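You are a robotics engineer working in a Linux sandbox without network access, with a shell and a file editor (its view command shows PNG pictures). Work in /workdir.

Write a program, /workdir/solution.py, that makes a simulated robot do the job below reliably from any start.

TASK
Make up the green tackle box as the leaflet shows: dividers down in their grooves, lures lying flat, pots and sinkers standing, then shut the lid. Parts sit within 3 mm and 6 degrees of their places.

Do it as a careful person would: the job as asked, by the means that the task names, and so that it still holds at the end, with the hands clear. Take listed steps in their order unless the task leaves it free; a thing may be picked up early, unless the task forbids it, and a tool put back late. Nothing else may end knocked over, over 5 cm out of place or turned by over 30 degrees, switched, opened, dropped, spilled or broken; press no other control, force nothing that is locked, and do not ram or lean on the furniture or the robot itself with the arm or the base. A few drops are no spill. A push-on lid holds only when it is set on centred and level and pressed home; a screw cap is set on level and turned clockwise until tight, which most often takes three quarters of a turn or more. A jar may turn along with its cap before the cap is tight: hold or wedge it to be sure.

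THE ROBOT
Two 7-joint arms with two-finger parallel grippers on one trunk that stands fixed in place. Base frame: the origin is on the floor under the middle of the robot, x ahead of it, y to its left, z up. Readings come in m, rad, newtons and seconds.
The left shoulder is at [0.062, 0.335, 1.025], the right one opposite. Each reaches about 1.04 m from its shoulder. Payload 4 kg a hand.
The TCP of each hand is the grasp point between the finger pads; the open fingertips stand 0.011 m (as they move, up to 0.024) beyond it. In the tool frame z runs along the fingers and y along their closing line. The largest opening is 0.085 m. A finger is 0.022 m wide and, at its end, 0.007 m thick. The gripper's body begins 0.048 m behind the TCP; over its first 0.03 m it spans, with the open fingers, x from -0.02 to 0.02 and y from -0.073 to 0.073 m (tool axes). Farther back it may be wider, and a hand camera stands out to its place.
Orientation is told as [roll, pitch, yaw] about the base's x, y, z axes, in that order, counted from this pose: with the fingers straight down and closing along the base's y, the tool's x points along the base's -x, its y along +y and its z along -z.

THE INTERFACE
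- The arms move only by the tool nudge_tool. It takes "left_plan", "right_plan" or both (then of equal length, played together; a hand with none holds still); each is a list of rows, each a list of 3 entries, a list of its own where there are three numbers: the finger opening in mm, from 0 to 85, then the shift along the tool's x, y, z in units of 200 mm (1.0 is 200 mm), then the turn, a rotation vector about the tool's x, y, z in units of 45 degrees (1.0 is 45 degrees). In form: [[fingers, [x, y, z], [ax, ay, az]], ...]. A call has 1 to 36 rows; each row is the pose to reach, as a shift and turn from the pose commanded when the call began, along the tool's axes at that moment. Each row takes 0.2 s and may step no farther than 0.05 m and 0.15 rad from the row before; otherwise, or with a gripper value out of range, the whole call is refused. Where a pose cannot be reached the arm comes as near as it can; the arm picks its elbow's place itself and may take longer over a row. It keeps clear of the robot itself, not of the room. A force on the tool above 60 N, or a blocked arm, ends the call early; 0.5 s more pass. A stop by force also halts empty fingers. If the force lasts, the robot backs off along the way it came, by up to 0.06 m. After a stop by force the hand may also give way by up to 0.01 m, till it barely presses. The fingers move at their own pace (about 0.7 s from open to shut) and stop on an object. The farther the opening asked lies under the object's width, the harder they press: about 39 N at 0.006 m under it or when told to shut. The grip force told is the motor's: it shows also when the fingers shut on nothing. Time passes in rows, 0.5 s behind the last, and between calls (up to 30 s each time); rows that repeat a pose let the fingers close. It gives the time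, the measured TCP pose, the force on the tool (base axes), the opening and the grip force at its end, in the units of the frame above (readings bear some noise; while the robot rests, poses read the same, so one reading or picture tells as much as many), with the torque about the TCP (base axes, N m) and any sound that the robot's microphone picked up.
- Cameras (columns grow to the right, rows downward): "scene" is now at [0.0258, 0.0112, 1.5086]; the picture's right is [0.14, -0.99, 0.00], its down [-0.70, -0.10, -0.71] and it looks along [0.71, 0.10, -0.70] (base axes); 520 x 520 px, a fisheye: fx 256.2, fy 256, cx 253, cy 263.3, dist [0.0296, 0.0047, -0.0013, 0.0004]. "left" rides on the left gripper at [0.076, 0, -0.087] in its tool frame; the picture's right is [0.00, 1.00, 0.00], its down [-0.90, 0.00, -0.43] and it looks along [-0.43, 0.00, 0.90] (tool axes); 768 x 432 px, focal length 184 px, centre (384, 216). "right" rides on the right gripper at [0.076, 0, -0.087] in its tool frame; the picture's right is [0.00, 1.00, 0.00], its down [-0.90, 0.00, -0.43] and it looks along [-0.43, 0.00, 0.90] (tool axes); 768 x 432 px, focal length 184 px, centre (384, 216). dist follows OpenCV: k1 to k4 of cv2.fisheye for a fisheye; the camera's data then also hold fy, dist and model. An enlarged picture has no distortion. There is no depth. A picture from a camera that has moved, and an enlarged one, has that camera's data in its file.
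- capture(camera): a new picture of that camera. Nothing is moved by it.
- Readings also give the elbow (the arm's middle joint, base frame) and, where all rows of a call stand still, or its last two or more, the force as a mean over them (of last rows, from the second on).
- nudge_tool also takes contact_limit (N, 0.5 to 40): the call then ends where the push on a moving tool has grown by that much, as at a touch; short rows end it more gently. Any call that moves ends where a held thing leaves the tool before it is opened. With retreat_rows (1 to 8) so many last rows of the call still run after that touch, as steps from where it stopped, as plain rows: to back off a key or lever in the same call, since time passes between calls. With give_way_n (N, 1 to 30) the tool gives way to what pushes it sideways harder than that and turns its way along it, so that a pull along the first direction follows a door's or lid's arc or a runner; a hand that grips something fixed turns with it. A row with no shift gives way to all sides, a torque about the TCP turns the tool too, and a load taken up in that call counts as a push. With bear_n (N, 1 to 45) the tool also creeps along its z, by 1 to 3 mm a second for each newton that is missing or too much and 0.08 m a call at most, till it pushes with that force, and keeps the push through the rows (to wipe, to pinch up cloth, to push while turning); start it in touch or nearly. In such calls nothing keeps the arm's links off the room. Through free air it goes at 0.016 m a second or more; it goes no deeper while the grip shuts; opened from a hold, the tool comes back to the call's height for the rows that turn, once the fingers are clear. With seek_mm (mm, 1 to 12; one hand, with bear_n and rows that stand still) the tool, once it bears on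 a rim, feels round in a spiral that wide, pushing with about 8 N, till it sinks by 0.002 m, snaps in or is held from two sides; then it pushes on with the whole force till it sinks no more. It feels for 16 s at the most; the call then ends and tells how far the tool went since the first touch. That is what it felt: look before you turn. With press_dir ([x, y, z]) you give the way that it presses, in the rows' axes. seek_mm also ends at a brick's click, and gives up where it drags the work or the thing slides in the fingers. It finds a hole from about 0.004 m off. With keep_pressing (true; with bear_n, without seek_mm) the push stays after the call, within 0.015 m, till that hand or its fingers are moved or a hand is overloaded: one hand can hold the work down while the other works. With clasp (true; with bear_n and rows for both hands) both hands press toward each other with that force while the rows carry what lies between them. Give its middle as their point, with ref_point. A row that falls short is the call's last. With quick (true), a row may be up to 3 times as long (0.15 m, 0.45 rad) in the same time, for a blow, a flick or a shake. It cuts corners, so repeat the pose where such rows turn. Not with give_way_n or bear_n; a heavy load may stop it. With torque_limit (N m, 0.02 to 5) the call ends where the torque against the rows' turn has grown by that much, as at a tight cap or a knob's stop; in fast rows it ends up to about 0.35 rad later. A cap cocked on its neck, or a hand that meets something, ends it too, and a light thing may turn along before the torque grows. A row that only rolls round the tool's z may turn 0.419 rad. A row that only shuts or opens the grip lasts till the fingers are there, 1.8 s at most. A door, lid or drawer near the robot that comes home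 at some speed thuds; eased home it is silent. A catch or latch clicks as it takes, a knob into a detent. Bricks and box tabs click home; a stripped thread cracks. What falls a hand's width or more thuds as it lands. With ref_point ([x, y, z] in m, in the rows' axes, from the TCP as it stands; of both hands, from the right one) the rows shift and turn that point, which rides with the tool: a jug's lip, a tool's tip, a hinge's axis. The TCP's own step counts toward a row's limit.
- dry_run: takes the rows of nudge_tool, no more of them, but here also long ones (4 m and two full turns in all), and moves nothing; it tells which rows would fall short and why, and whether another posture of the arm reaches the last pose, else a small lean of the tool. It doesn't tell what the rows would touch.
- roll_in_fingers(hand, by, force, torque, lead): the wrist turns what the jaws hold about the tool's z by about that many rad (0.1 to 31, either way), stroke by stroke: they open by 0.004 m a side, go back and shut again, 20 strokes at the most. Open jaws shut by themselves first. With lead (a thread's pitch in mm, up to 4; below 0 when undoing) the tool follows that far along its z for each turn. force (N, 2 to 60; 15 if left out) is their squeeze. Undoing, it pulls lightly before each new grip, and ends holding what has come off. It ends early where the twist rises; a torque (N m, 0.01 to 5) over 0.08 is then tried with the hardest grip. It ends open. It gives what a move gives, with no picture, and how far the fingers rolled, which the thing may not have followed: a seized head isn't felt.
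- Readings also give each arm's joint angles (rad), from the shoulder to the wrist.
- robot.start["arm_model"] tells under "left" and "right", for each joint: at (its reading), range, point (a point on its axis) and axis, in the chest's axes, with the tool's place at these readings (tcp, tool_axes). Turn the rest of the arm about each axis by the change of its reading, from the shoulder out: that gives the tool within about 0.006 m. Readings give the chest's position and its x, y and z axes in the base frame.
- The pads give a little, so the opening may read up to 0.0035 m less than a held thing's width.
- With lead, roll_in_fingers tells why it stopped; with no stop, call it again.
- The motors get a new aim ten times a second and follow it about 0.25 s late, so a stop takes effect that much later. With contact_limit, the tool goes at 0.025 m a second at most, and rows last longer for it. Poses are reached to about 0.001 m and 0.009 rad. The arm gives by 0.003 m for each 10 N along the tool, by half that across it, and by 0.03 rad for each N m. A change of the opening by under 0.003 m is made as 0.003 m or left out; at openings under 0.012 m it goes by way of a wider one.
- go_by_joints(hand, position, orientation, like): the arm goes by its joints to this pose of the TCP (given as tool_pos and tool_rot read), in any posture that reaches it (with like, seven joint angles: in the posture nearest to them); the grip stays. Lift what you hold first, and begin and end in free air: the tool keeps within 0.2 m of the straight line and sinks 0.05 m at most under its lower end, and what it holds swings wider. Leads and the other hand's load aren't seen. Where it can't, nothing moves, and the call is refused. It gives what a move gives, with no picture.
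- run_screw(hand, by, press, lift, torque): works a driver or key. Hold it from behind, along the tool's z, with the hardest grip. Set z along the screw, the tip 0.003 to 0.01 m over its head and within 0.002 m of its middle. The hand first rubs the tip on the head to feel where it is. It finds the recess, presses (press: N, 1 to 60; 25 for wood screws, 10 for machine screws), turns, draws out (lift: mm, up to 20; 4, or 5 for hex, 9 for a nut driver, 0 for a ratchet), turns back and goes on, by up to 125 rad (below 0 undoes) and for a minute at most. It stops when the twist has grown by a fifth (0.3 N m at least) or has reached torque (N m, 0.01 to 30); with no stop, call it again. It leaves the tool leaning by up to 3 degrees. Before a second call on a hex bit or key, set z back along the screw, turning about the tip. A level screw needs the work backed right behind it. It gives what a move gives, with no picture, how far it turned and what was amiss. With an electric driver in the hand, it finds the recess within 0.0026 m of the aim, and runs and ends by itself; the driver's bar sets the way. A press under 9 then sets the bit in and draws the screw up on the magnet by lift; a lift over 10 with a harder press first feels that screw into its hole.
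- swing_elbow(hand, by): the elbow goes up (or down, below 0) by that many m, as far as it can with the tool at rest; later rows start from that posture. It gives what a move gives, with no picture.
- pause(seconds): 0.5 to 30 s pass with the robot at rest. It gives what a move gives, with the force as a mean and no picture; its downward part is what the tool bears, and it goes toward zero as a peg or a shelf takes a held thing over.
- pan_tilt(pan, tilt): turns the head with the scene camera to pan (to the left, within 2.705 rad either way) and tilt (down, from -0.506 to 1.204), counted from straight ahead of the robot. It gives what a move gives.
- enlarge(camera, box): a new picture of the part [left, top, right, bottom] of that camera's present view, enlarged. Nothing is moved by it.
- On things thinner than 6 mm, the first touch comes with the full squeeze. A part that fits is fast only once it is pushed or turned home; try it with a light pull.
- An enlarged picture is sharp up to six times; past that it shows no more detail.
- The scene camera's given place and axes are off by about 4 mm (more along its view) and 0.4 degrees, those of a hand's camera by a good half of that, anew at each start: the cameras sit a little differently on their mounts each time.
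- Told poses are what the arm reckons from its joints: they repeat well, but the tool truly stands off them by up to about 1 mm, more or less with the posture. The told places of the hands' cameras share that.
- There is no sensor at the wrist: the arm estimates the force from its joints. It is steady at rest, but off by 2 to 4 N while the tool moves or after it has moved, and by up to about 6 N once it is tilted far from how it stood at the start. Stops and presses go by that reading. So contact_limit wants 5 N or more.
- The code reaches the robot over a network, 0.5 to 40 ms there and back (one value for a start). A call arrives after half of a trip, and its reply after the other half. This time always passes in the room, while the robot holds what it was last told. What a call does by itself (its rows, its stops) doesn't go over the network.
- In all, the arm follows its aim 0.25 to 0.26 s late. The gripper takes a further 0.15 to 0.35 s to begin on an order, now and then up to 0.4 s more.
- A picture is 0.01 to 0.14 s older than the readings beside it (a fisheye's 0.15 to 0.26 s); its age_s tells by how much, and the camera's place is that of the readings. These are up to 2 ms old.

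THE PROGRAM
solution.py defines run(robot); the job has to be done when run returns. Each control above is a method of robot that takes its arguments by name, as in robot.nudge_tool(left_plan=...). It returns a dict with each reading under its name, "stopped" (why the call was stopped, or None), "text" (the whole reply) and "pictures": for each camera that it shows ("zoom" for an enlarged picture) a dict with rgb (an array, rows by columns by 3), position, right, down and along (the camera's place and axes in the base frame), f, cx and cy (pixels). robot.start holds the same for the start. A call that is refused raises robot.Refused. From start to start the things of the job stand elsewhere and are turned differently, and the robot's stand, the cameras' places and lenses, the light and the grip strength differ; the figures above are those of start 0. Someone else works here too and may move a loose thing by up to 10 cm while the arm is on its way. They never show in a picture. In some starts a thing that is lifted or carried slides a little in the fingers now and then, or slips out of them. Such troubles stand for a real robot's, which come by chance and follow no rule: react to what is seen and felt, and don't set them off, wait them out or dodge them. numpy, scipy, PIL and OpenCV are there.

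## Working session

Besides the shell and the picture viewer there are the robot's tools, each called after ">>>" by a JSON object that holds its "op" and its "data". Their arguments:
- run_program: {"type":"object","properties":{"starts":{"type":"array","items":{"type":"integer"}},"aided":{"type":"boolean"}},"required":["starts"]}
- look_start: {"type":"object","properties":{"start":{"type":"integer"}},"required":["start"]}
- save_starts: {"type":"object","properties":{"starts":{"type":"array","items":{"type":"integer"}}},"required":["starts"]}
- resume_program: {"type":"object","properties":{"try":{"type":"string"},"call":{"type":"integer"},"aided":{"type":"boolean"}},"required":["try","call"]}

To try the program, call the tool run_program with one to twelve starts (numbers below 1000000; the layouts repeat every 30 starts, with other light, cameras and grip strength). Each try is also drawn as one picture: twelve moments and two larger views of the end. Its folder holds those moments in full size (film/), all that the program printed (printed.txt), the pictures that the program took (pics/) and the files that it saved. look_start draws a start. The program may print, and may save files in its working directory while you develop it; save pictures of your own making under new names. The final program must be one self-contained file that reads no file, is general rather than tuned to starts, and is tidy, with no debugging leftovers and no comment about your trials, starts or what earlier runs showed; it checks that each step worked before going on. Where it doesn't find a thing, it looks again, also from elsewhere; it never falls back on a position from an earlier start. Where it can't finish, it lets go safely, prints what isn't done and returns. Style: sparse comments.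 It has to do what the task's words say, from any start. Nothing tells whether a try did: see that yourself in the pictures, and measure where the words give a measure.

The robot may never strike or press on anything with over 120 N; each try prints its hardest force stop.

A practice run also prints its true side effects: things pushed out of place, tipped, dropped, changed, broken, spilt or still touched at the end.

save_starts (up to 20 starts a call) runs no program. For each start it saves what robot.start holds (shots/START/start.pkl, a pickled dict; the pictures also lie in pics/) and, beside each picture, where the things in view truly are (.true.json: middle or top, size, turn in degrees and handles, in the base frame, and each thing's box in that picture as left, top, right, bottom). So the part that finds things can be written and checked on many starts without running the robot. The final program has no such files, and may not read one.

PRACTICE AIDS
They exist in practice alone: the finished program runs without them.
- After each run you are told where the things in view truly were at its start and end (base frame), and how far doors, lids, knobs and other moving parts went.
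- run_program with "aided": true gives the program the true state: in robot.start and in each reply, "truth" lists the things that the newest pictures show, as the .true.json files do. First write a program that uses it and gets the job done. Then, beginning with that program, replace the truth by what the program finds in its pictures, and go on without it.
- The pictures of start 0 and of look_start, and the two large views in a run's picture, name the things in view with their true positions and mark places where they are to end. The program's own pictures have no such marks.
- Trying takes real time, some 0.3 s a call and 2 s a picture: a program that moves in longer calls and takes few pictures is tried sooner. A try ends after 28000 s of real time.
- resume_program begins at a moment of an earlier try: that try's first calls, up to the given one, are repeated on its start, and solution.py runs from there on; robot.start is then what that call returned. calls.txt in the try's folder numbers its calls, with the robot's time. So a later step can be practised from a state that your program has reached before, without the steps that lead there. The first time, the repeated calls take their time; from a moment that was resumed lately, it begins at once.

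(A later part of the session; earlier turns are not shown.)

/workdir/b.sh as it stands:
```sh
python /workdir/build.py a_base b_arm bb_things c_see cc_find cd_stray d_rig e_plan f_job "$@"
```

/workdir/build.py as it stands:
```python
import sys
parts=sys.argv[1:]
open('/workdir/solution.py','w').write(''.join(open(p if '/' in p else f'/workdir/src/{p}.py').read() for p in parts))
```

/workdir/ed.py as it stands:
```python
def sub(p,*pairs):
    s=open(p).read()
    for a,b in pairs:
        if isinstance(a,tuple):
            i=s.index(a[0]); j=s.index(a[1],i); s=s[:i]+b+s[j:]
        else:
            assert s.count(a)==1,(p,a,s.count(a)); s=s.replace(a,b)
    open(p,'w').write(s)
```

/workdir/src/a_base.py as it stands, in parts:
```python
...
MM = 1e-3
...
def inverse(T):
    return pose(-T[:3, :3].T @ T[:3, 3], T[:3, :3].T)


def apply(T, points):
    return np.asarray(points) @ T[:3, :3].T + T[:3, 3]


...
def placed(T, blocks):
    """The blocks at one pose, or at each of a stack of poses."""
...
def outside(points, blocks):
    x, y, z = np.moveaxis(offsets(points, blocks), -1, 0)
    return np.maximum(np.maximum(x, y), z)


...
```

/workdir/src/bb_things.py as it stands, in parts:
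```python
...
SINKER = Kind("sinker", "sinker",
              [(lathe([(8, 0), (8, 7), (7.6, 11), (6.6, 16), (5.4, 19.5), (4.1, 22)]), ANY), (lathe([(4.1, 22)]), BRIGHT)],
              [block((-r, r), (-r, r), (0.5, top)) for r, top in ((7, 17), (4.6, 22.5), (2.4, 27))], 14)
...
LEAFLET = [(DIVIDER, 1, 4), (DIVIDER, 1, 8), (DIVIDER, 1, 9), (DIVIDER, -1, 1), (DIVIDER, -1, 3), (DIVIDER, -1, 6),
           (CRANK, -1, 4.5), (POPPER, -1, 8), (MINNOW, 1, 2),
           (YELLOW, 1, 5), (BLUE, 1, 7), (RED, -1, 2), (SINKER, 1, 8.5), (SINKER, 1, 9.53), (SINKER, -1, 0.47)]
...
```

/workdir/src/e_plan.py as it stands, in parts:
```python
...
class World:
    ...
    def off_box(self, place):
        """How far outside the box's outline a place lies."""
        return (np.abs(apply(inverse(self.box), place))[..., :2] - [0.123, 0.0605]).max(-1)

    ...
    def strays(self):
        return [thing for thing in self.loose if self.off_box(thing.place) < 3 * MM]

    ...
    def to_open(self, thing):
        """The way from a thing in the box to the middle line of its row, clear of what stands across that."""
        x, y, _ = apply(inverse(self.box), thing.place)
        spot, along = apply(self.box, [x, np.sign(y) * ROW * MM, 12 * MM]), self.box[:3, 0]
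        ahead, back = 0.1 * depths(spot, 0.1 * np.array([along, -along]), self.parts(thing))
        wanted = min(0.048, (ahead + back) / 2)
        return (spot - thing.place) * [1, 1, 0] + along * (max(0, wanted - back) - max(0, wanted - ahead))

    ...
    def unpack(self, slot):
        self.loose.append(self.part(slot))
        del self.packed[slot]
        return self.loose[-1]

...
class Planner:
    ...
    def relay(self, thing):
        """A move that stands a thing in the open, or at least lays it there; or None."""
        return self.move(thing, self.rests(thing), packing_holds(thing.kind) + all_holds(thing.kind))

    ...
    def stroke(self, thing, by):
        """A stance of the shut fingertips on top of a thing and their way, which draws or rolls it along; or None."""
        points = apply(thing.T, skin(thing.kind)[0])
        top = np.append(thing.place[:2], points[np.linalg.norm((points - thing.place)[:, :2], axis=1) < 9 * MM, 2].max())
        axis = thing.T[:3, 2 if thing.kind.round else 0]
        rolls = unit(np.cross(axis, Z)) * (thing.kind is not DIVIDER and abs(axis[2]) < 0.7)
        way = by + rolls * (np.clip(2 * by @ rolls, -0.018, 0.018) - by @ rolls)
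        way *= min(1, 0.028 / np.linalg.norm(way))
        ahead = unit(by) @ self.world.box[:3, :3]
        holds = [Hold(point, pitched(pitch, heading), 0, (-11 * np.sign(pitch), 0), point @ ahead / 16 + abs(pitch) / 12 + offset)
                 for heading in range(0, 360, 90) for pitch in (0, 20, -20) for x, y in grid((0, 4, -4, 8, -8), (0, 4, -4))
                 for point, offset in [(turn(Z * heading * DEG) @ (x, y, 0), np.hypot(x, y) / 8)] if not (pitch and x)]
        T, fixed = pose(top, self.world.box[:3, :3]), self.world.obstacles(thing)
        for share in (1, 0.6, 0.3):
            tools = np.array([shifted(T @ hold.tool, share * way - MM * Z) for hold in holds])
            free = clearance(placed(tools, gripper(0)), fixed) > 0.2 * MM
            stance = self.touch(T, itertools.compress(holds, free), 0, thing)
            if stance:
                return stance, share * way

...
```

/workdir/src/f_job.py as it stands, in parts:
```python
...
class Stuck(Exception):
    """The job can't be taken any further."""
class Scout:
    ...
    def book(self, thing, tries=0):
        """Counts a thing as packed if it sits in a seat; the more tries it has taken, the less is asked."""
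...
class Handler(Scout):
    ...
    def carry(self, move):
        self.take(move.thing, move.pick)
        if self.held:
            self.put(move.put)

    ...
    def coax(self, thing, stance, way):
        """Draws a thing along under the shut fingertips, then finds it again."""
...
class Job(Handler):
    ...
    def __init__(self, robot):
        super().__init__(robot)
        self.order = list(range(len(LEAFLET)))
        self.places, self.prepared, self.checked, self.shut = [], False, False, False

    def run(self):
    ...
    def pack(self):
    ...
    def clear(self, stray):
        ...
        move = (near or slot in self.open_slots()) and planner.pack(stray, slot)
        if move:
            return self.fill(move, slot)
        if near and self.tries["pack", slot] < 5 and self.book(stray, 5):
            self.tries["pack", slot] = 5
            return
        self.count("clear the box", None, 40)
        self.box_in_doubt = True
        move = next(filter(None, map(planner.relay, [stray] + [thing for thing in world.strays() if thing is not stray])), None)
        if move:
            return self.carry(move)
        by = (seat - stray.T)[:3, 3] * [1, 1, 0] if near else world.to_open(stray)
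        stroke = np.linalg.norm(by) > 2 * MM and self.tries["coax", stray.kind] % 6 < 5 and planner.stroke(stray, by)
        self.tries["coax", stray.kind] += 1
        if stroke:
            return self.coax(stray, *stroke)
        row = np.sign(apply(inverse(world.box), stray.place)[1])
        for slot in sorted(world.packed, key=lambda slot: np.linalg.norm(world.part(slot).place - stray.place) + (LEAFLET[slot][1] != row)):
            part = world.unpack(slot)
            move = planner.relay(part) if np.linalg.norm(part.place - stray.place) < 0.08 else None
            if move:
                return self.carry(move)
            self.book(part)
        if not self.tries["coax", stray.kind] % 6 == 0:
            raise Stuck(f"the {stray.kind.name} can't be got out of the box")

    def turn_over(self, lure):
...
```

```bash
cd /workdir; cat src/cd_stray.py
```

```text
# ---------------------------------------------------------------- finding what has fallen

class Sight:
    """A hand's view at half size, with the depth of everything that is known to be in it."""

    def __init__(self, view, world):
        self.view, self.world, self.log, self.marks = view, world, view.log[::2, ::2], []
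        size = self.log.shape[:2]
        pixels = grid(*map(np.arange, size))[:, ::-1].reshape(size + (2,)) * 2
        self.rays = np.dstack([(pixels - view.centre) / view.f, np.ones(size)]) @ view.camera[:3, :3].T
        lid = lid_pose(world.box, world.lid)
        table, box, rack = map(self.render, (world.floors()[:1], placed(world.box, BOX_BODY), world.rack_body()))
        covers = [placed(thing.T, thing.kind.body) for thing in world.things()] + [view.blockers, placed(lid, LID_OPAQUE)]
        cover = ndimage.minimum_filter(self.render(np.vstack(covers + [placed(card, CARD_BODY[0]) for card in world.cards])), 5)
        self.depth = np.min([table, box, rack, cover], axis=0)
        self.covered = cover <= self.depth
        self.in_box, self.on_rack = box < 9, ndimage.binary_dilation(rack < 9, iterations=2)
        self.veiled = self.render(placed(lid, LID_BODY)) < self.depth
        self.bare = ~(self.covered | self.in_box | self.on_rack | self.veiled)

    def render(self, blocks):
        depth = np.full(self.rays.shape[:2], 9, np.float32)
        for b in blocks:
            pixels = np.clip(self.view.project(ends(b)) / 2, 0, 1000).astype(int)
            window = np.s_[pixels[:, 1].min():pixels[:, 1].max() + 2, pixels[:, 0].min():pixels[:, 0].max() + 2]
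            rays = self.rays[window]
            depth[window] = np.minimum(depth[window], depths(self.view.eye, rays.reshape(-1, 3), b[None]).reshape(rays.shape[:2]))
        return depth

    def evidence(self, kind, grey):
        """One mask for each of the kind's patterns."""
        c, wide = Colours(self.log - grey, int(self.view.f / 22) * 2 + 1), int(self.view.f / 130) + 1
        green = c.chroma * np.cos((c.hue - 150) * DEG)
        dull = green < (0.4 * np.median(green[self.in_box]) if self.in_box.any() else 0)
        metal = (ndimage.binary_erosion(self.in_box) & dull
                 | ~ndimage.binary_dilation(self.in_box, iterations=2 * wide) & (np.abs(c.local) > 0.15)) & (c.chroma < 0.13)
        tan = c.coloured(38, 80, 0.1) & (c.chroma < 0.55)
        if kind is SINKER:
            brass = c.coloured(0, 65, 0.14)
            large = ndimage.binary_dilation(ndimage.binary_erosion(brass, iterations=wide), iterations=2 * wide)
            return [metal, ndimage.binary_dilation(brass & ~large)]
        if kind is DIVIDER:
            return [tan]
        if kind is POPPER:
            return [(c.light > 0.2) & (c.local > 0.08) & (c.chroma < 0.16), ndimage.binary_fill_holes(c.coloured(*RED.hue, 0.25))]
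        vivid = ndimage.binary_fill_holes(c.coloured(*kind.hue, np.where(self.veiled, 0.15, 0.3 if kind.round else 0.45)))
        return [vivid] + {RED: [c.coloured(60, 110, 0.1) & (c.local > 0.15)], YELLOW: [metal], BLUE: [tan]}.get(kind, [])

    def mark(self, kind, grey):
        """Maps how much each pixel speaks for a kind, or against it. Glare tells nothing."""
        doubtful = self.covered | self.on_rack & (kind in (CRANK, YELLOW))
        glare = self.log.min(2) > np.log(180)
        for marked in map(ndimage.binary_closing, self.evidence(kind, grey)):
            inward = ndimage.distance_transform_edt(marked) - ndimage.distance_transform_edt(~marked)
            marks = np.clip(0.2 + inward * 200 / self.view.f, glare - 1.0, np.where(doubtful, 0.1, 1))
            self.marks.append(marks.astype(np.float32))

    def votes(self, points, pattern=0):
        """The marks at points (sets, points, 3), and which of the points nothing known hides."""
        pixels = (self.view.project(points) / 2).astype(np.float32)
        depth = cv2.remap(self.depth, pixels, None, cv2.INTER_NEAREST)
        seen = ((points - self.view.eye) @ self.view.camera[:3, 2] < depth + MM) & (depth > 0)
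        return cv2.remap(self.marks[pattern], pixels, None, cv2.INTER_LINEAR), seen


@functools.cache
def skin(kind, count=200):
    """Points spread evenly over a part, their normals, and the area of each in square mm."""
    hull, random = ConvexHull(kind.cloud), np.random.default_rng(0)
    triangles = kind.cloud[hull.simplices]
    areas = np.linalg.norm(np.cross(*(triangles[:, 1:] - triangles[:, :1]).transpose(1, 0, 2)), axis=1)
    chosen = random.choice(len(areas), 30 * count, p=areas / areas.sum())
    points, normals = (random.dirichlet([1, 1, 1], len(chosen))[:, None] @ triangles[chosen])[:, 0], hull.equations[chosen, :3]
    raised, spread, gaps = points + 3 * MM * normals, [], np.full(len(points), np.inf)
    for _ in range(count):
        spread.append(gaps.argmax())
        gaps = np.minimum(gaps, np.linalg.norm(raised - raised[spread[-1]], axis=1))
    return points[spread], normals[spread], hull.area / MM ** 2 / count


def patterns(kind):
    """The pieces of skin that show each of a part's colours."""
    points, normals, area = skin(kind)
    x, _, z = points.T / MM
    groups = [(x < 20, 1), (x > 22, 1)] if kind is POPPER else [(z > 19, 1), (z < 19, 0.3)] if kind.form == "pot" else [(z > -1, 1)]
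    ring = (np.tile(25 * MM * Z, (6, 1)), np.vstack([np.eye(3), -np.eye(3)]), 25)
    return [(points[group], normals[group], area * weight) for group, weight in groups] + [ring] * (kind is SINKER)


def support(kind, poses, sights, fixed):
    """The area by which the pictures speak for each pose, and its share of all that would show.

    A pose that floats or sticks in something counts less. A sinker mirrors what is round it: in the box only its top is grey.
    """
    total, whole, turned = 0, 1, poses[:, :3, :3].transpose(0, 2, 1)
    for number, (points, normals, area) in enumerate(patterns(kind)):
        points, normals = points @ turned + poses[:, None, :3, 3], normals @ turned
        for sight in sights:
            marks, seen = sight.votes(points, number)
            toward = unit(sight.view.eye - poses[:, :3, 3])[..., None]
            shown = area * seen * np.maximum(normals @ toward, 0)[..., 0]
            if kind is SINKER and not number:
                walled = (sight.world.off_box(poses[:, :3, 3]) < 0)[:, None] & (marks < 0)
                shown *= (normals @ unit(toward[..., 0] + Z)[..., None])[..., 0] > np.where(walled, 0.92, 0.62)
            total, whole = total + (marks * shown).sum(1), whole + shown.sum(1)
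    gaps = outside(skin(kind)[0][:60] @ turned + poses[:, None, :3, 3], fixed).min(2, initial=0.03) / MM
    total -= whole * (0.03 * np.maximum(-gaps - 0.5, 0).sum(1).clip(0, 25) + 0.04 * np.maximum(gaps.min(1) - 3, 0))
    return total / len(sights), total / whole


def climb(kind, poses, sights, fixed, free, random):
    """The best supported pose near any of the poses; unless it is free, it only moves on the level."""
    for size in (7, 4.5, 3, 2, 1.3, 0.8):
        best = poses[np.argsort(-support(kind, poses, sights, fixed)[0])[:16]]
        poses = best[random.integers(len(best), size=400)] @ pose(kind.middle)
        steps = size * MM * random.normal(size=(400, 6)) * random.uniform(size=(400, 1)) * [1, 1, free, free, free, 1]
        poses[:, :3, :3] = turn(steps[:, 3:] / np.linalg.norm(kind.cloud[0] - kind.middle)) @ poses[:, :3, :3]
        poses[:, :3, 3] += steps[:, :3]
        poses = np.vstack([best, poses @ pose(-kind.middle)])
    return poses[support(kind, poses, sights, fixed)[0].argmax()]


def clumps(sights, place, reach):
    """Groups of points round a place at which the pictures agree on one of the colours; the largest of each."""
    axes = [np.arange(-reach, reach, 3 * MM)] * 2 + [np.arange(2, 62, 3) * MM]
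    points = (grid(*axes) + [*place[:2], TABLE]).reshape(len(axes[0]), -1, 3)
    for pattern, most in zip(range(len(sights[0].marks)), (4, 2)):
        votes = np.array([marks * seen for marks, seen in (sight.votes(points, pattern) for sight in sights)])
        agreed = (votes > 0.5).sum(0) - (votes < -0.5).sum(0) >= 2
        labels = ndimage.label(agreed.reshape([len(axis) for axis in axes]), np.ones((3, 3, 3)))[0].reshape(agreed.shape)
        sizes = np.bincount(labels[agreed], minlength=1)
        yield from (points[labels == label] for label in np.argsort(-sizes)[:most] if sizes[label] >= 4)


def scattered(kind, clump, rest, floor, random):
    """Many poses in a clump: at rest on the floor, or, with no rest given, lying anyhow."""
    spots = clump[random.integers(len(clump), size=1500)] + random.normal(size=(1500, 3)) * 5 * MM
    poses = np.tile(np.eye(4), (len(spots), 1, 1))
    if rest is None:
        poses[:, :3, :3], poses[:, :3, 3] = Rotation.random(len(spots), random).as_matrix(), spots
        return poses @ pose(-kind.middle)
    poses[:, :3, :3], poses[:, :3, 3] = turn(np.outer(random.uniform(0, 7, len(spots)), Z)), spots * [1, 1, 0] + floor * Z
    return poses @ rest


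def polish(kind, T, views, screens):
    """Fits the outline of a thing that lies anyhow, from a pose that is nearly right."""
    axes = T[:3, {"divider": [0, 1, 2], "lure": [1, 2]}.get(kind.form, [0, 1])].T
    swings = [np.concatenate([np.cross(axis, -T[:3, :3] @ kind.middle), axis]) * 6 * DEG for axis in axes]
    return fit(T, [(view, kind.shape) for view in views], shifts(2 * MM, X, Y, Z) + swings, screens)


def readings(kind, clump, sights, world):
    """The ways in which a part may lie in a clump, each with the price of believing it."""
    middle, random = clump.mean(0), np.random.default_rng(0)
    views, screens, floor = [sight.view for sight in sights], [world.screens()], world.floor_under(middle)
    fixed = np.vstack([world.floors(), world.parts()])
    fixed = fixed[outside(middle, fixed) < (0.03 if kind.round else 0.06)]
    for rest, price in kind.rests + [(None, 0.1 if kind is DIVIDER else 0.17)]:
        free = rest is None
        T = climb(kind, scattered(kind, clump, rest, floor, random), sights, fixed, free, random)
        trials = [T] if support(kind, T[None], sights, fixed)[1] > 0.1 else []
        if trials and kind is not DIVIDER and (kind.form == "lure" or abs(T[2, 2]) < 0.9):
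            length, centre = T[:3, 2 if kind.round else 0], pose(apply(T, kind.middle))
            about = pose(rot=turn(np.pi * (unit(Z - length * length[2]) if free else Z)))
            trials.append(climb(kind, (centre @ about @ inverse(centre) @ T)[None], sights, fixed, free, random))
        for T in trials:
            T, quality = polish(kind, T, views, screens) if free else refit(Thing(kind, T), views, 2.5 * MM, 8 * DEG, screens)
            area, share = np.ravel(support(kind, T[None], sights, fixed))
            thing = Thing(kind, levelled(kind, T), quality, True)
            needless = free and kind is not DIVIDER and any(
                abs(thing.place[2] - floor - other.place[2]) < 4.5 * MM and abs(thing.tilt - other.tilt) < 16 * DEG
                for other in (Thing(kind, rest) for rest, _ in kind.rests))
            least = 15 if kind is SINKER and world.off_box(thing.place) < 0 else 35 if kind.round else 110
            if quality > 0.42 and share > 0.12 and area > least:
                yield thing, area, price + 0.2 * needless - 0.4 * share


def levelled(kind, T):
    """A lure's outline hardly tells its roll, so it is taken to lie as flat as it can."""
    rolls = [turn(X * a * DEG) for a in range(0, 360, 3)] * (kind.form == "lure")
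    return max([T] + [T @ pose(kind.middle, R) @ pose(-kind.middle) for R in rolls], key=lambda T: T[2, 2])


def righted(divider, views, screens):
    """A divider's pose or the flipped one: whichever has the cut corners where the pictures show them."""
    def shown(T):
        T, _ = fit(T, [(view, DIVIDER.shape) for view in views], shifts(MM, X, Y, Z) + turns(2 * DEG, X, Y, Z), screens)
        return fit(T, [(view, DIVIDER.shape[2:]) for view in views], shifts(0.02 * MM, X), screens)[1]

    return max(divider.T, divider.T @ DIVIDER.flip, key=shown)


def standing_sinkers(views, place, reach, world):
    """Sinkers that stand in their cells. There they mirror the walls, and only their outline tells."""
    screens = [world.screens()]
    for seat in (world.seat(slot) for slot in world.due() if LEAFLET[slot][0] is SINKER):
        starts = [Thing(SINKER, shifted(seat, y * MM * seat[:3, 1])) for y in range(-18, 19, 6)]
        fits = [refit(start, views, 4 * MM, 0, screens) for start in starts if np.linalg.norm(start.place - place) < reach]
        sinker = Thing(SINKER, *max(fits, key=lambda f: f[1], default=(seat, 0)), sure=True)
        if sinker.quality > 0.57 and share_in_view(sinker, views, screens) > 0.15 and all(
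                np.linalg.norm(other.place - sinker.place) > 0.01 for other in world.things()):
            yield sinker


def locate(kind, views, place, reach, world):
    """The parts of a kind that may lie near a place, in whatever way they have fallen; the likeliest first."""
    if standing := list(standing_sinkers(views, place, reach, world)) if kind is SINKER else []:
        return sorted(standing, key=lambda thing: -thing.quality)
    sights, found = [Sight(view, world) for view in views], []
    grey = np.median(np.vstack([sight.log[sight.bare] for sight in sights] + [sights[0].log[0]]), axis=0)
    for sight in sights:
        sight.mark(kind, grey)
    for clump in clumps(sights, place, reach):
        found += readings(kind, clump, sights, world)

    def belief(thing, area, price):
        return thing.quality - price + 0.6 * area / max(a for other, a, _ in found if np.linalg.norm(other.place - thing.place) < 0.03)

    return [thing for thing, _, _ in sorted(found, key=lambda f: -belief(*f))]
```

```bash
cd /workdir; cat > /tmp/e.py <<'EOF'
import sys; sys.path.insert(0,'/workdir')
from ed import sub
sub('/workdir/src/e_plan.py',
('''        way = by + rolls * (np.clip(2 * by @ rolls, -0.018, 0.018) - by @ rolls)
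        way *= min(1, 0.028 / np.linalg.norm(way))
''','''        way = rolls * np.clip(2 * by @ rolls, -0.018, 0.018)
        if not (thing.kind.round and rolls.any()):  # along a lying pot or sinker the fingertips only slide
            way += by - rolls * (by @ rolls)
        if np.linalg.norm(way) < 3 * MM:
            return None
        way *= min(1, 0.028 / np.linalg.norm(way))
'''))
sub('/workdir/src/f_job.py',
('''        move = next(filter(None, map(planner.relay, [stray] + [thing for thing in world.strays() if thing is not stray])), None)
        if move:
            return self.carry(move)
        by = (seat - stray.T)[:3, 3] * [1, 1, 0] if near else world.to_open(stray)
        stroke = np.linalg.norm(by) > 2 * MM and self.tries["coax", stray.kind] % 6 < 5 and planner.stroke(stray, by)
        self.tries["coax", stray.kind] += 1
        if stroke:
            return self.coax(stray, *stroke)
        row = np.sign(apply(inverse(world.box), stray.place)[1])
        for slot in sorted(world.packed, key=lambda slot: np.linalg.norm(world.part(slot).place - stray.place) + (LEAFLET[slot][1] != row)):
            part = world.unpack(slot)
            move = planner.relay(part) if np.linalg.norm(part.place - stray.place) < 0.08 else None
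            if move:
                return self.carry(move)
            self.book(part)
        if not self.tries["coax", stray.kind] % 6 == 0:
            raise Stuck(f"the {stray.kind.name} can't be got out of the box")
''','''        beside = [thing for thing in world.strays() if thing is not stray and outside(stray.place, placed(thing.T, thing.kind.body)).min() < 0.03]
        if move := next(filter(None, map(planner.relay, [stray] + beside)), None):
            return self.carry(move)
        stroke = planner.stroke(stray, (seat - stray.T)[:3, 3] * [1, 1, 0] if near else world.to_open(stray))
        futile = len(self.stroked) > 3 or any(np.linalg.norm(place - stray.place) < 3 * MM for place in self.stroked)
        if (futile or not stroke) and (move := self.unpack_beside(stray)):
            self.stroked = []
            return self.carry(move)
        if not stroke:
            raise Stuck(f"the {stray.kind.name} can't be got out of the box")
        self.stroked.append(stray.place)
        self.coax(stray, *stroke)

    def unpack_beside(self, stray):
        """A move that takes the nearest part, if may be of the same row, out of the box again; or None."""
        world = self.world
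        row = np.sign(apply(inverse(world.box), stray.place)[1])
        gaps = {slot: np.linalg.norm(world.part(slot).place - stray.place) for slot in world.packed}
        for slot in sorted((slot for slot in gaps if gaps[slot] < 0.08), key=lambda slot: gaps[slot] + (LEAFLET[slot][1] != row)):
            lying, part = world.packed[slot], world.unpack(slot)
            if move := self.planner.relay(part):
                return move
            part.T = world.box @ lying
            world.pack(part, slot)
        return next(filter(None, map(self.planner.relay, world.strays())), None)
'''),
('''        self.places, self.prepared, self.checked, self.shut = [], False, False, False
''','''        self.places, self.stroked = [], []
        self.prepared, self.checked, self.shut = False, False, False
'''))
sub('/workdir/src/cd_stray.py',
('''            least = 15 if kind is SINKER and world.off_box(thing.place) < 0 else 35 if kind.round else 110
            if quality > 0.42 and share > 0.12 and area > least:
''','''            shaded = kind is SINKER and world.off_box(thing.place) < 0
            least = 15 if shaded else 35 if kind.round else 110
            if quality > (0.3 if shaded and area > 40 and share > 0.5 else 0.42) and share > 0.12 and area > least:
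'''))
EOF
python /tmp/e.py; grep -n "def outside" -A14 src/a_base.py; cat src/d_rig.py; cat exp/dev.py; cat sum.sh
```

```text
111:def outside(points, blocks):
112-    x, y, z = np.moveaxis(offsets(points, blocks), -1, 0)
113-    return np.maximum(np.maximum(x, y), z)
114-
115-
116-def clearance(moving, fixed, enough=0.03):
117-    """Least gap to the fixed blocks for each set in moving (sets, blocks, 16), by separating axes."""
118-    gaps = np.full(len(moving), enough)
119-    a = moving.reshape(-1, 16)
120-    Rf = fixed[:, 6:15].reshape(-1, 3, 3)
121-    bound = (np.linalg.norm(a[:, 3:6], axis=1) + a[:, 15])[:, None] + fixed[:, 15] + enough
122-    i, j = np.nonzero((np.maximum(offsets(a[:, :3], fixed), 0) ** 2).sum(2) < bound ** 2)
123-    Ra = a[i, 6:15].reshape(-1, 3, 3).transpose(0, 2, 1)
124-    R, t = Ra @ Rf[j], (Ra @ (fixed[j, :3] - a[i, :3])[..., None])[..., 0]
125-    S, ha, hb = np.abs(R), a[i, 3:6], fixed[j, 3:6]


# ---------------------------------------------------------------- the robot

class Trouble(Exception):
    """A step didn't go as planned."""


class Blocked(Trouble):
    """The arm can't get to a posture."""


def finger_lines(opening):
    """Sharp edges of both fingers, in the tool's frame."""
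    lines = np.array([[(11, 1.6, -33), (11, 1.6, -6)], [(11, 6.7, -32), (11, 6.7, -14)],
                      [(-11, 0.1, -28), (-11, 0.1, -7)], [(7.5, 9.2, -6.7), (7.5, 11, -6.7)],
                      [(11, 0.6, -3), (11, 6, -3)]]) + [0, opening / 2, tip_depth(opening)]
    return [(line * [1, s, 1] * MM, ANY) for s in (-1, 1) for line in lines]


class Rig:
    """Moves the arms and takes pictures."""

    def __init__(self, robot):
        self.robot, self.now = robot, robot.start
        self.chains = {hand: Chain(robot.start, hand) for hand in HANDS}
        self.asked = {hand: min(85.0, self.width(hand)) for hand in HANDS}
        self.mounts = {hand: inverse(self.tool(hand)) @ View(robot.start["pictures"][hand]).camera for hand in HANDS}
        self.head = None

    def tool(self, hand):
        return pose(self.now[hand + "_tool_pos"],
                    Rotation.from_euler("xyz", self.now[hand + "_tool_rot"]).as_matrix() @ DOWN)

    def joints(self, hand):
        return np.array(self.now[hand + "_joint angles"])

    def width(self, hand):
        return self.now[hand + "_width"] / MM

    def follow(self, hand, poses, touch=None):
        """One row for each pose; tells whether it ended at a touch of so many newtons."""
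        steps = inverse(self.tool(hand)) @ np.array(poses)
        rows = [[float(self.asked[hand]), (step[:3, 3] / 0.2).tolist(),
                 (Rotation.from_matrix(step[:3, :3]).as_rotvec() / (45 * DEG)).tolist()] for step in steps]
        try:
            self.now = self.robot.nudge_tool(**{hand + "_plan": rows}, **({"contact_limit": touch} if touch else {}))
        except self.robot.Refused as refusal:
            raise Trouble(str(refusal))
        stopped = self.now["stopped"]
        if stopped and not (touch and "as was asked" in stopped):
            raise Trouble(stopped)
        return bool(stopped)

    def slide(self, hand, T, stride=0.02, touch=None):
        start = self.tool(hand)
        way, spin = T[:3, 3] - start[:3, 3], Rotation.from_matrix(T[:3, :3] @ start[:3, :3].T).as_rotvec()
        if np.linalg.norm(spin) > 40 * DEG:
            raise Trouble("the hand would have to turn too far")
        rows = int(min(36, 1 + max(np.linalg.norm(way) / stride, np.linalg.norm(spin) / 0.12)))
        return self.follow(hand, [pose(start[:3, 3] + way * s, turn(spin * s) @ start[:3, :3])
                                  for s in np.arange(1, rows + 1) / rows], touch)

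    def nudge(self, hand, by, stride=0.02, touch=None):
        return self.slide(hand, shifted(self.tool(hand), by), stride, touch)

    def approach(self, hand, T, stride=0.02):
        if self.slide(hand, T, stride, touch=10) or np.linalg.norm(self.now[hand + "_force"]) > 14:
            raise Trouble("something is in the fingers' way")

    def settle(self, hand, T, within=0.3 * MM):
        """Goes to T and works off what friction in the joints leaves over."""
        for _ in range(5):
            miss = apply(self.tool(hand), Z * 0.024) - apply(T, Z * 0.024)
            if np.linalg.norm(miss * [1, 1, 0.5]) < within and apart(self.tool(hand), T)[1] < 0.5 * DEG:
                return
            self.approach(hand, T)
        if apart(self.tool(hand), T)[0] > 2 * MM:
            raise Trouble("the arm falls short")

    def grip(self, hand, opening):
        self.asked[hand] = min(opening, 85)
        self.follow(hand, [self.tool(hand)])
        return self.width(hand)

    def swing(self, hand, q, halvings=3):
        T = self.chains[hand].forward(q)[0][0]
        try:
            self.now = self.robot.go_by_joints(
                hand=hand, position=T[:3, 3].tolist(), like=q.tolist(),
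                orientation=Rotation.from_matrix(T[:3, :3] @ DOWN).as_euler("xyz").tolist())
        except self.robot.Refused as refusal:
            if not halvings:
                raise Blocked(str(refusal))
            for stop in ((self.joints(hand) + q) / 2, q):
                self.swing(hand, stop, halvings - 1)
        if self.now["stopped"]:
            raise Blocked(self.now["stopped"])

    def look(self, hand, points):
        """The hand camera's picture of the part of its view that holds the points."""
        camera = self.tool(hand) @ self.mounts[hand]
        local = apply(inverse(camera), points)
        size = np.array([768, 432])
        pixels = np.clip(size / 2 + 183.5 * local[:, :2] / np.maximum(local[:, 2:], 0.01), 0, size)
        half = size * np.clip((np.ptp(pixels, axis=0) / size).max() / 2, 1 / 12, 0.49)
        middle = np.clip((pixels.min(0) + pixels.max(0)) / 2, half, size - half)
        reply = self.robot.enlarge(camera=hand, box=np.rint([middle - half, middle + half]).astype(int).ravel().tolist())
        return View(reply["pictures"]["zoom"], camera, placed(self.tool(hand), gripper(self.width(hand))))

    def calibrate(self, hand):
        """How well the hand's camera shows the fingers, and how it sits on its mount by that."""
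        sights, mount = [], self.mounts[hand]
        for opening in (85, 20):
            width = self.grip(hand, opening)
            view = self.look(hand, apply(self.tool(hand), corners((-11, 11), (-width / 2 - 22, width / 2 + 22), (-20, 30))))
            view.camera, view.blockers = mount, view.blockers[:0]
            sights.append((view, finger_lines(width)))
        moves = shifts(5 * MM, mount[:3, 0], mount[:3, 1]) + shifts(9 * MM, mount[:3, 2])
        fine = [move / 4 for move in moves] + turns(0.1 * DEG, X, Y) + turns(0.4 * DEG, Z)
        T, quality = max((fit(fit(pose(Z * start * MM), sights, moves)[0], sights, fine) for start in range(-12, 13, 3)),
                         key=lambda f: f[1])
        return quality, inverse(T) @ mount

    def overlook(self, place, half):
        """The scene camera's picture of what lies round a place."""
        if self.head is None:
            self.now = self.robot.pan_tilt(pan=0.0, tilt=0.9)
            self.head = self.robot.capture(camera="scene")["pictures"]["scene"]
        head = self.head
        x, y, z = (np.dot(place - head["position"], head[k]) for k in ("right", "down", "along"))
        angle = np.arctan2(np.hypot(x, y), z)
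        middle = [head["cx"], head["cy"]] + unit(np.array([x, y])) * head["f"] * angle * (1 + head["dist"][0] * angle ** 2)
        box = np.clip(np.rint([middle - half, middle + half]), 0, len(head["rgb"]))
        return View(self.robot.enlarge(camera="scene", box=box.astype(int).ravel().tolist())["pictures"]["zoom"])


import pickle, inspect, traceback, time
LOG = []
class Spy:
    """dev only: keeps pictures with readings and truth"""
    def __init__(s, robot):
        s.r = robot; s.start = robot.start; s.Refused = robot.Refused; s.last = robot.start; s.tag = ''; s.truth = robot.start.get('truth'); s.n = 0
        if not all(h in s.start['pictures'] for h in HANDS):
            s.start = dict(s.start, pictures={h: robot.capture(camera=h)['pictures'][h] for h in HANDS})
    def __getattr__(s, name):
        def call(**kw):
            r = getattr(s.r, name)(**kw); s.n += 1
            if r.get('truth'): s.truth = r['truth']
            if name in ('enlarge', 'capture'):
                p = dict(list(r['pictures'].values())[0]); p['rgb'] = cv2.imencode('.png', p['rgb'])[1] if 'look_round' in str([f.function for f in inspect.stack(0)[:4]]) else cv2.imencode('.jpg', p['rgb'],[1,95])[1]
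                f = sys._getframe(1); chain = []
                while f and len(chain) < 4: chain.append(f.f_code.co_name); f = f.f_back
                LOG.append(dict(pic=p, cam=kw['camera'], tag=s.tag, by=chain[1:], n=s.n, read={k: v for k, v in s.last.items() if k not in ('pictures', 'text', 'truth', 'arm_model')}, truth=r.get('truth')))
            else:
                s.last = r
                extra = [l for l in r['text'].split('\n') if not l.startswith(('stops so far','t:', 'left', 'right', 'chest', 'head', 'truth'))]
                if extra: print('   [%d %.0fs] %s' % (s.n, r['t'], ' | '.join(extra).replace('the force on the tool changed by as much as was asked','touch').split('; the commanded')[0][:140]))
            return r
        return call
    def save(s): pickle.dump(LOG, open('log.pkl', 'wb'))
    def things(s, name): return [t for t in s.truth if name in t['name']]
import sys

_fit=fit
def fit(T, sights, moves, blockers=()):
    r=_fit(T, sights, moves, blockers)
    if LOG and LOG[-1].get('cam','scene')!='scene' and len(sights)==1:
        LOG[-1].setdefault('fits',[]).append(dict(T0=T,T=r[0],q=r[1],camera=sights[0][0].camera,blockers=[np.float32(b) for b in blockers],shape=[k.name for k in KINDS if k.shape is sights[0][1]] or sights[0][1]))
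    return r

_print=print; _out=open('log.txt','w')
def print(*a): _print(*a,file=_out,flush=True)


def report(robot, job):
    robot.capture(camera='scene'); tr=robot.truth
    if not tr or job.world.box is None: return
    t=[t for t in tr if t['name'].endswith('tackle box')][0]
    B=job.world.box.copy(); B[:3,3]=[*t['centre'][:2],TABLE]
    out=[]
    for u in tr:
        p=apply(inverse(B),u['centre'])/MM
        if not any(k.name in u['name'] for k in KINDS) or 'holder' in u['name']: continue
        e=min([(p[:2]-[groove(n),r*ROW] for k,r,n in LEAFLET if k.name in u['name'])][0],key=np.linalg.norm)
        out.append(f"{u['name'].split()[1][:5]} {e[0]:.0f},{e[1]:.0f},z{p[2]:.0f},t{u['tilt']}"+(f",y{(u['yaw']-t['yaw']+90)%180-90:.0f}" if 'lure' in u['name'] else ''))
    print('END',' | '.join(out))

def brief(a,job):
    w=job.world
    if isinstance(a,Thing): return f"{a.kind.name}@{np.round(a.place,3)}"+(f" box{np.round(apply(inverse(w.box),a.place)/MM)}" if w.off_box(a.place)<0.03 else '')+('' if a.upright else f' tilt{np.arccos(np.clip(a.T[2,2],-1,1))/DEG:.0f}')
    if isinstance(a,Stance): return f"{a.hand} p{a.price:.1f} w{a.hold.width} o{a.opening} lean{np.arccos(-(a.T@a.hold.tool)[2,2].clip(-1,1))/DEG:.0f}"
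    if isinstance(a,np.ndarray) and a.size<4: return str(np.round(a,3))
    if isinstance(a,(int,str)): return str(a)
    return ''
def trace(cls,name,after=None):
    f=getattr(cls,name)
    def g(self,*a,**k):
        spy=self.rig.robot
        if not after: print(f"[{spy.n} {spy.last['t']:.0f}s] {name}",*[brief(x,self) for x in a])
        if name in('take','flatten'): spy.tag=a[0].kind.name
        r=f(self,*a,**k)
        if after: after(self,r,*a)
        return r
    setattr(cls,name,g)
for n in 'fetch turn_over survey confirm search inspect take put set_down coax shove prepare flatten draw_box lower_lid latch make_room clear check withdraw'.split(): trace(Job,n)
def truth_of(job,kind,place):
    c=[t for t in job.rig.robot.truth or [] if kind.name in t['name'] and 'holder' not in t['name']]
    return min(c,key=lambda t:np.linalg.norm(place-t['centre']),default=None)
def a_see(job,r,thing,*a):
    t=truth_of(job,thing.kind,thing.place)
    print(f"      see q{thing.quality:.2f}",*([np.round((thing.place-t['centre'])[:2]/MM,1),f"t{t['tilt']}"] if t else []))
trace(Job,'see',a_see)
trace(Job,'see_roll',lambda job,r,*a:print(f'      roll {r/DEG:.1f}'))
_grip=Rig.grip
def grip(self,hand,opening):
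    r=_grip(self,hand,opening)
    if sys._getframe(1).f_code.co_name=='pinch' and self.now[hand+'_grip_force']>0: print(f"      pinch {opening:.1f}->{r:.1f} {self.now[hand+'_grip_force']:.0f}N",np.round(self.now[hand+'_force']))
    return r
Rig.grip=grip
def a_book(job,r,thing,*a):
    w=job.world; s=min([s for s in range(15) if LEAFLET[s][0] is thing.kind],key=lambda s:apart(w.seat(s),thing.T)[0]); D=inverse(w.seat(s))@thing.T
    if w.off_box(thing.place)<0: print('      book',s,np.round(D[:3,3]/MM,1),round(np.arcsin(D[1,0])/DEG,1)*(not thing.kind.round),f'q{thing.quality:.2f}','LOOSE' if thing in w.loose else '')
trace(Job,'book',a_book)
def a_survey(job,r):
    w=job.world
    if not any('world0' in e for e in LOG): LOG.append(dict(world0=dict(front=w.front,wall=w.wall,box=w.box,lid=w.lid,rack=w.rack,cards=w.cards,loose=[(t.kind.name,t.T) for t in w.loose])))
trace(Job,'survey',a_survey)
trace(Job,'take_stock',lambda job,r,*a:print('      stock',r,'missing',[k.name for k in job.world.missing().elements()],'lid',job.world.lid and round(job.world.lid/DEG),' '.join(f'{t.kind.name[:3]}{t.quality:.2f}' for t in job.world.loose if t.kind is not DIVIDER)))
_look_round=Job.look_round
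def look_round(self,place,region,*a):
    v=_look_round(self,place,region,*a); w=self.world
    LOG.append(dict(round=[(x.camera,x.blockers) for x in v],place=place,truth=self.rig.robot.truth,tag='round',world=dict(front=w.front,wall=w.wall,box=w.box,lid=w.lid,rack=w.rack,cards=w.cards,packed=dict(w.packed),loose=[(t.kind.name,t.T,t.sure) for t in w.loose])))
    return v
Job.look_round=look_round
_locate=locate
def locate(kind,views,place,reach,world):
    t=time.time(); F=_locate(kind,views,place,reach,world)
    for r in F[:1]:
        u=truth_of(JOBS[-1],kind,r.place)
        print('      locate',kind.name,np.round(apply(inverse(world.box),r.place)/MM),f't{r.tilt/DEG:.0f} q{r.quality:.2f}',*(['err',np.round((r.place-u['centre'])/MM),f"t{u['tilt']}"] if u else []),f'{time.time()-t:.1f}s')
    if not F: print('      locate',kind.name,'-')
    return F
JOBS=[]
_init=Job.__init__
def init(self,robot): _init(self,robot); JOBS.append(self)
Job.__init__=init
_step=Job.step
def step(self):
    if self.rig.robot.last['t']>TMAX: raise Stuck('dev time limit')
    return _step(self)
Job.step=step; TMAX=2400
_cal=Rig.calibrate
def cal(self,h):
    r=_cal(self,h); print('cal',h,round(r[0],2),(r[1][:3,3]/MM).round(1)); return r
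Rig.calibrate=cal
_run=run
def run(robot):
    robot=Spy(robot)
    try:
        main(robot); report(robot,JOBS[-1])
    except Exception:
        print(traceback.format_exc())
    robot.save()
main=_run
_likeness=likeness
def likeness(a,b):
    r=_likeness(a,b); _out.write(f' like{r:.2f}'); return r
_approach=Rig.approach
def approach(self,hand,T,stride=0.02):
    try: return _approach(self,hand,T,stride)
    except Trouble:
        B=JOBS[-1].world.box; now=self.tool(hand)
        print('      blocked in',sys._getframe(1).f_code.co_name,'short',np.round((now-T)[:3,3]@B[:3,:3]/MM,1),'force',np.round(np.array(self.now[hand+'_force'])@B[:3,:3]),'tip',np.round(apply(inverse(B)@now,Z*tip_depth(self.width(hand))*MM)/MM,1),'w',round(self.width(hand),1)); raise
Rig.approach=approach
# one-line digest per try: sum.sh RUNPREFIX
for d in runs/$1_start*; do echo "== ${d#runs/} $(grep -E 'withdraw$' $d/log.txt | tail -1 | cut -d' ' -f2) $(grep -E '^(Stopped|The tackle|Traceback|[A-Za-z]*Error)' $d/log.txt | cut -c1-110)"
awk '/\] take /{match($0,/take [a-z ]*/); t=substr($0,RSTART+5,RLENGTH-5); n=split(t,a," "); t=a[n]} /^Looking again/{s=$0; sub(/Looking again: /,"",s); sub(/; the comm.*/,"",s); if (s~/left the tool/) s=(s~/in row/?"slip":"SWINGSLIP") " " t; printf "%s; ", s} /leant|pressed|rammed/{printf "LEAN%s; ", $1}' $d/log.txt | cut -c1-600; echo
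grep ^END $d/log.txt | python -c "
import sys,re
for l in sys.stdin:
    P=l[4:].strip().split(' | '); bad=[]
    for p in P:
        n,v=p.split(); v=v.split(','); x,y,z,t=float(v[0]),float(v[1]),float(v[2][1:]),float(v[3][1:]); yw=float(v[4][1:]) if len(v)>4 else 0
        if (x*x+y*y)**.5>2.3 or t>5 or abs(yw)>4 or (n=='divid' and z>20): bad.append(p)
    print('   seen',len(P),'off:',bad)"; done
```

```bash
cd /workdir; cat > /tmp/e.py <<'EOF'
import sys; sys.path.insert(0,'/workdir')
from ed import sub
sub('/workdir/src/f_job.py',
('''        if move := next(filter(None, map(planner.relay, [stray] + beside)), None):
            return self.carry(move)
        stroke = planner.stroke(stray, (seat - stray.T)[:3, 3] * [1, 1, 0] if near else world.to_open(stray))
        futile = len(self.stroked) > 3 or any(np.linalg.norm(place - stray.place) < 3 * MM for place in self.stroked)
        if (futile or not stroke) and (move := self.unpack_beside(stray)):
            self.stroked = []
            return self.carry(move)
''','''        move = next(filter(None, map(planner.relay, [stray] + beside)), None)
        stroke = not move and planner.stroke(stray, (seat - stray.T)[:3, 3] * [1, 1, 0] if near else world.to_open(stray))
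        futile = len(self.stroked) > 3 or any(np.linalg.norm(place - stray.place) < 3 * MM for place in self.stroked)
        if move := move or (futile or not stroke) and self.unpack_beside(stray):
            self.stroked = []
            return self.carry(move)
'''),
('''"""A move that takes the nearest part, if may be of the same row, out of the box again; or None."""''',
 '''"""A move that takes a part near a stray out of the box again, those of its own row first; or None."""'''))
EOF
python /tmp/e.py; sh b.sh; python -c "import ast;ast.parse(open('solution.py').read())"; wc solution.py; head -40 solution.py
```

```text
  2490  15751 127410 solution.py
"""Makes up the green tackle box as its leaflet shows and shuts the lid."""
import contextlib
import copy
import functools
import itertools
from collections import Counter, namedtuple

import cv2
import numpy as np
from scipy import ndimage
from scipy.spatial import ConvexHull
from scipy.spatial.transform import Rotation

MM = 1e-3
DEG = np.pi / 180
HANDS = ("left", "right")
X, Y, Z = np.eye(3)
DOWN = np.diag([-1.0, 1.0, -1.0])
TABLE = 0.74


# ---------------------------------------------------------------- geometry

def turn(vector):
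    return Rotation.from_rotvec(vector).as_matrix()


def pose(place=(0, 0, 0), rot=np.eye(3)):
    T = np.eye(4)
    T[:3, :3], T[:3, 3] = rot, place
    return T


def inverse(T):
    return pose(-T[:3, :3].T @ T[:3, 3], T[:3, :3].T)


def apply(T, points):
    return np.asarray(points) @ T[:3, :3].T + T[:3, 3]
```

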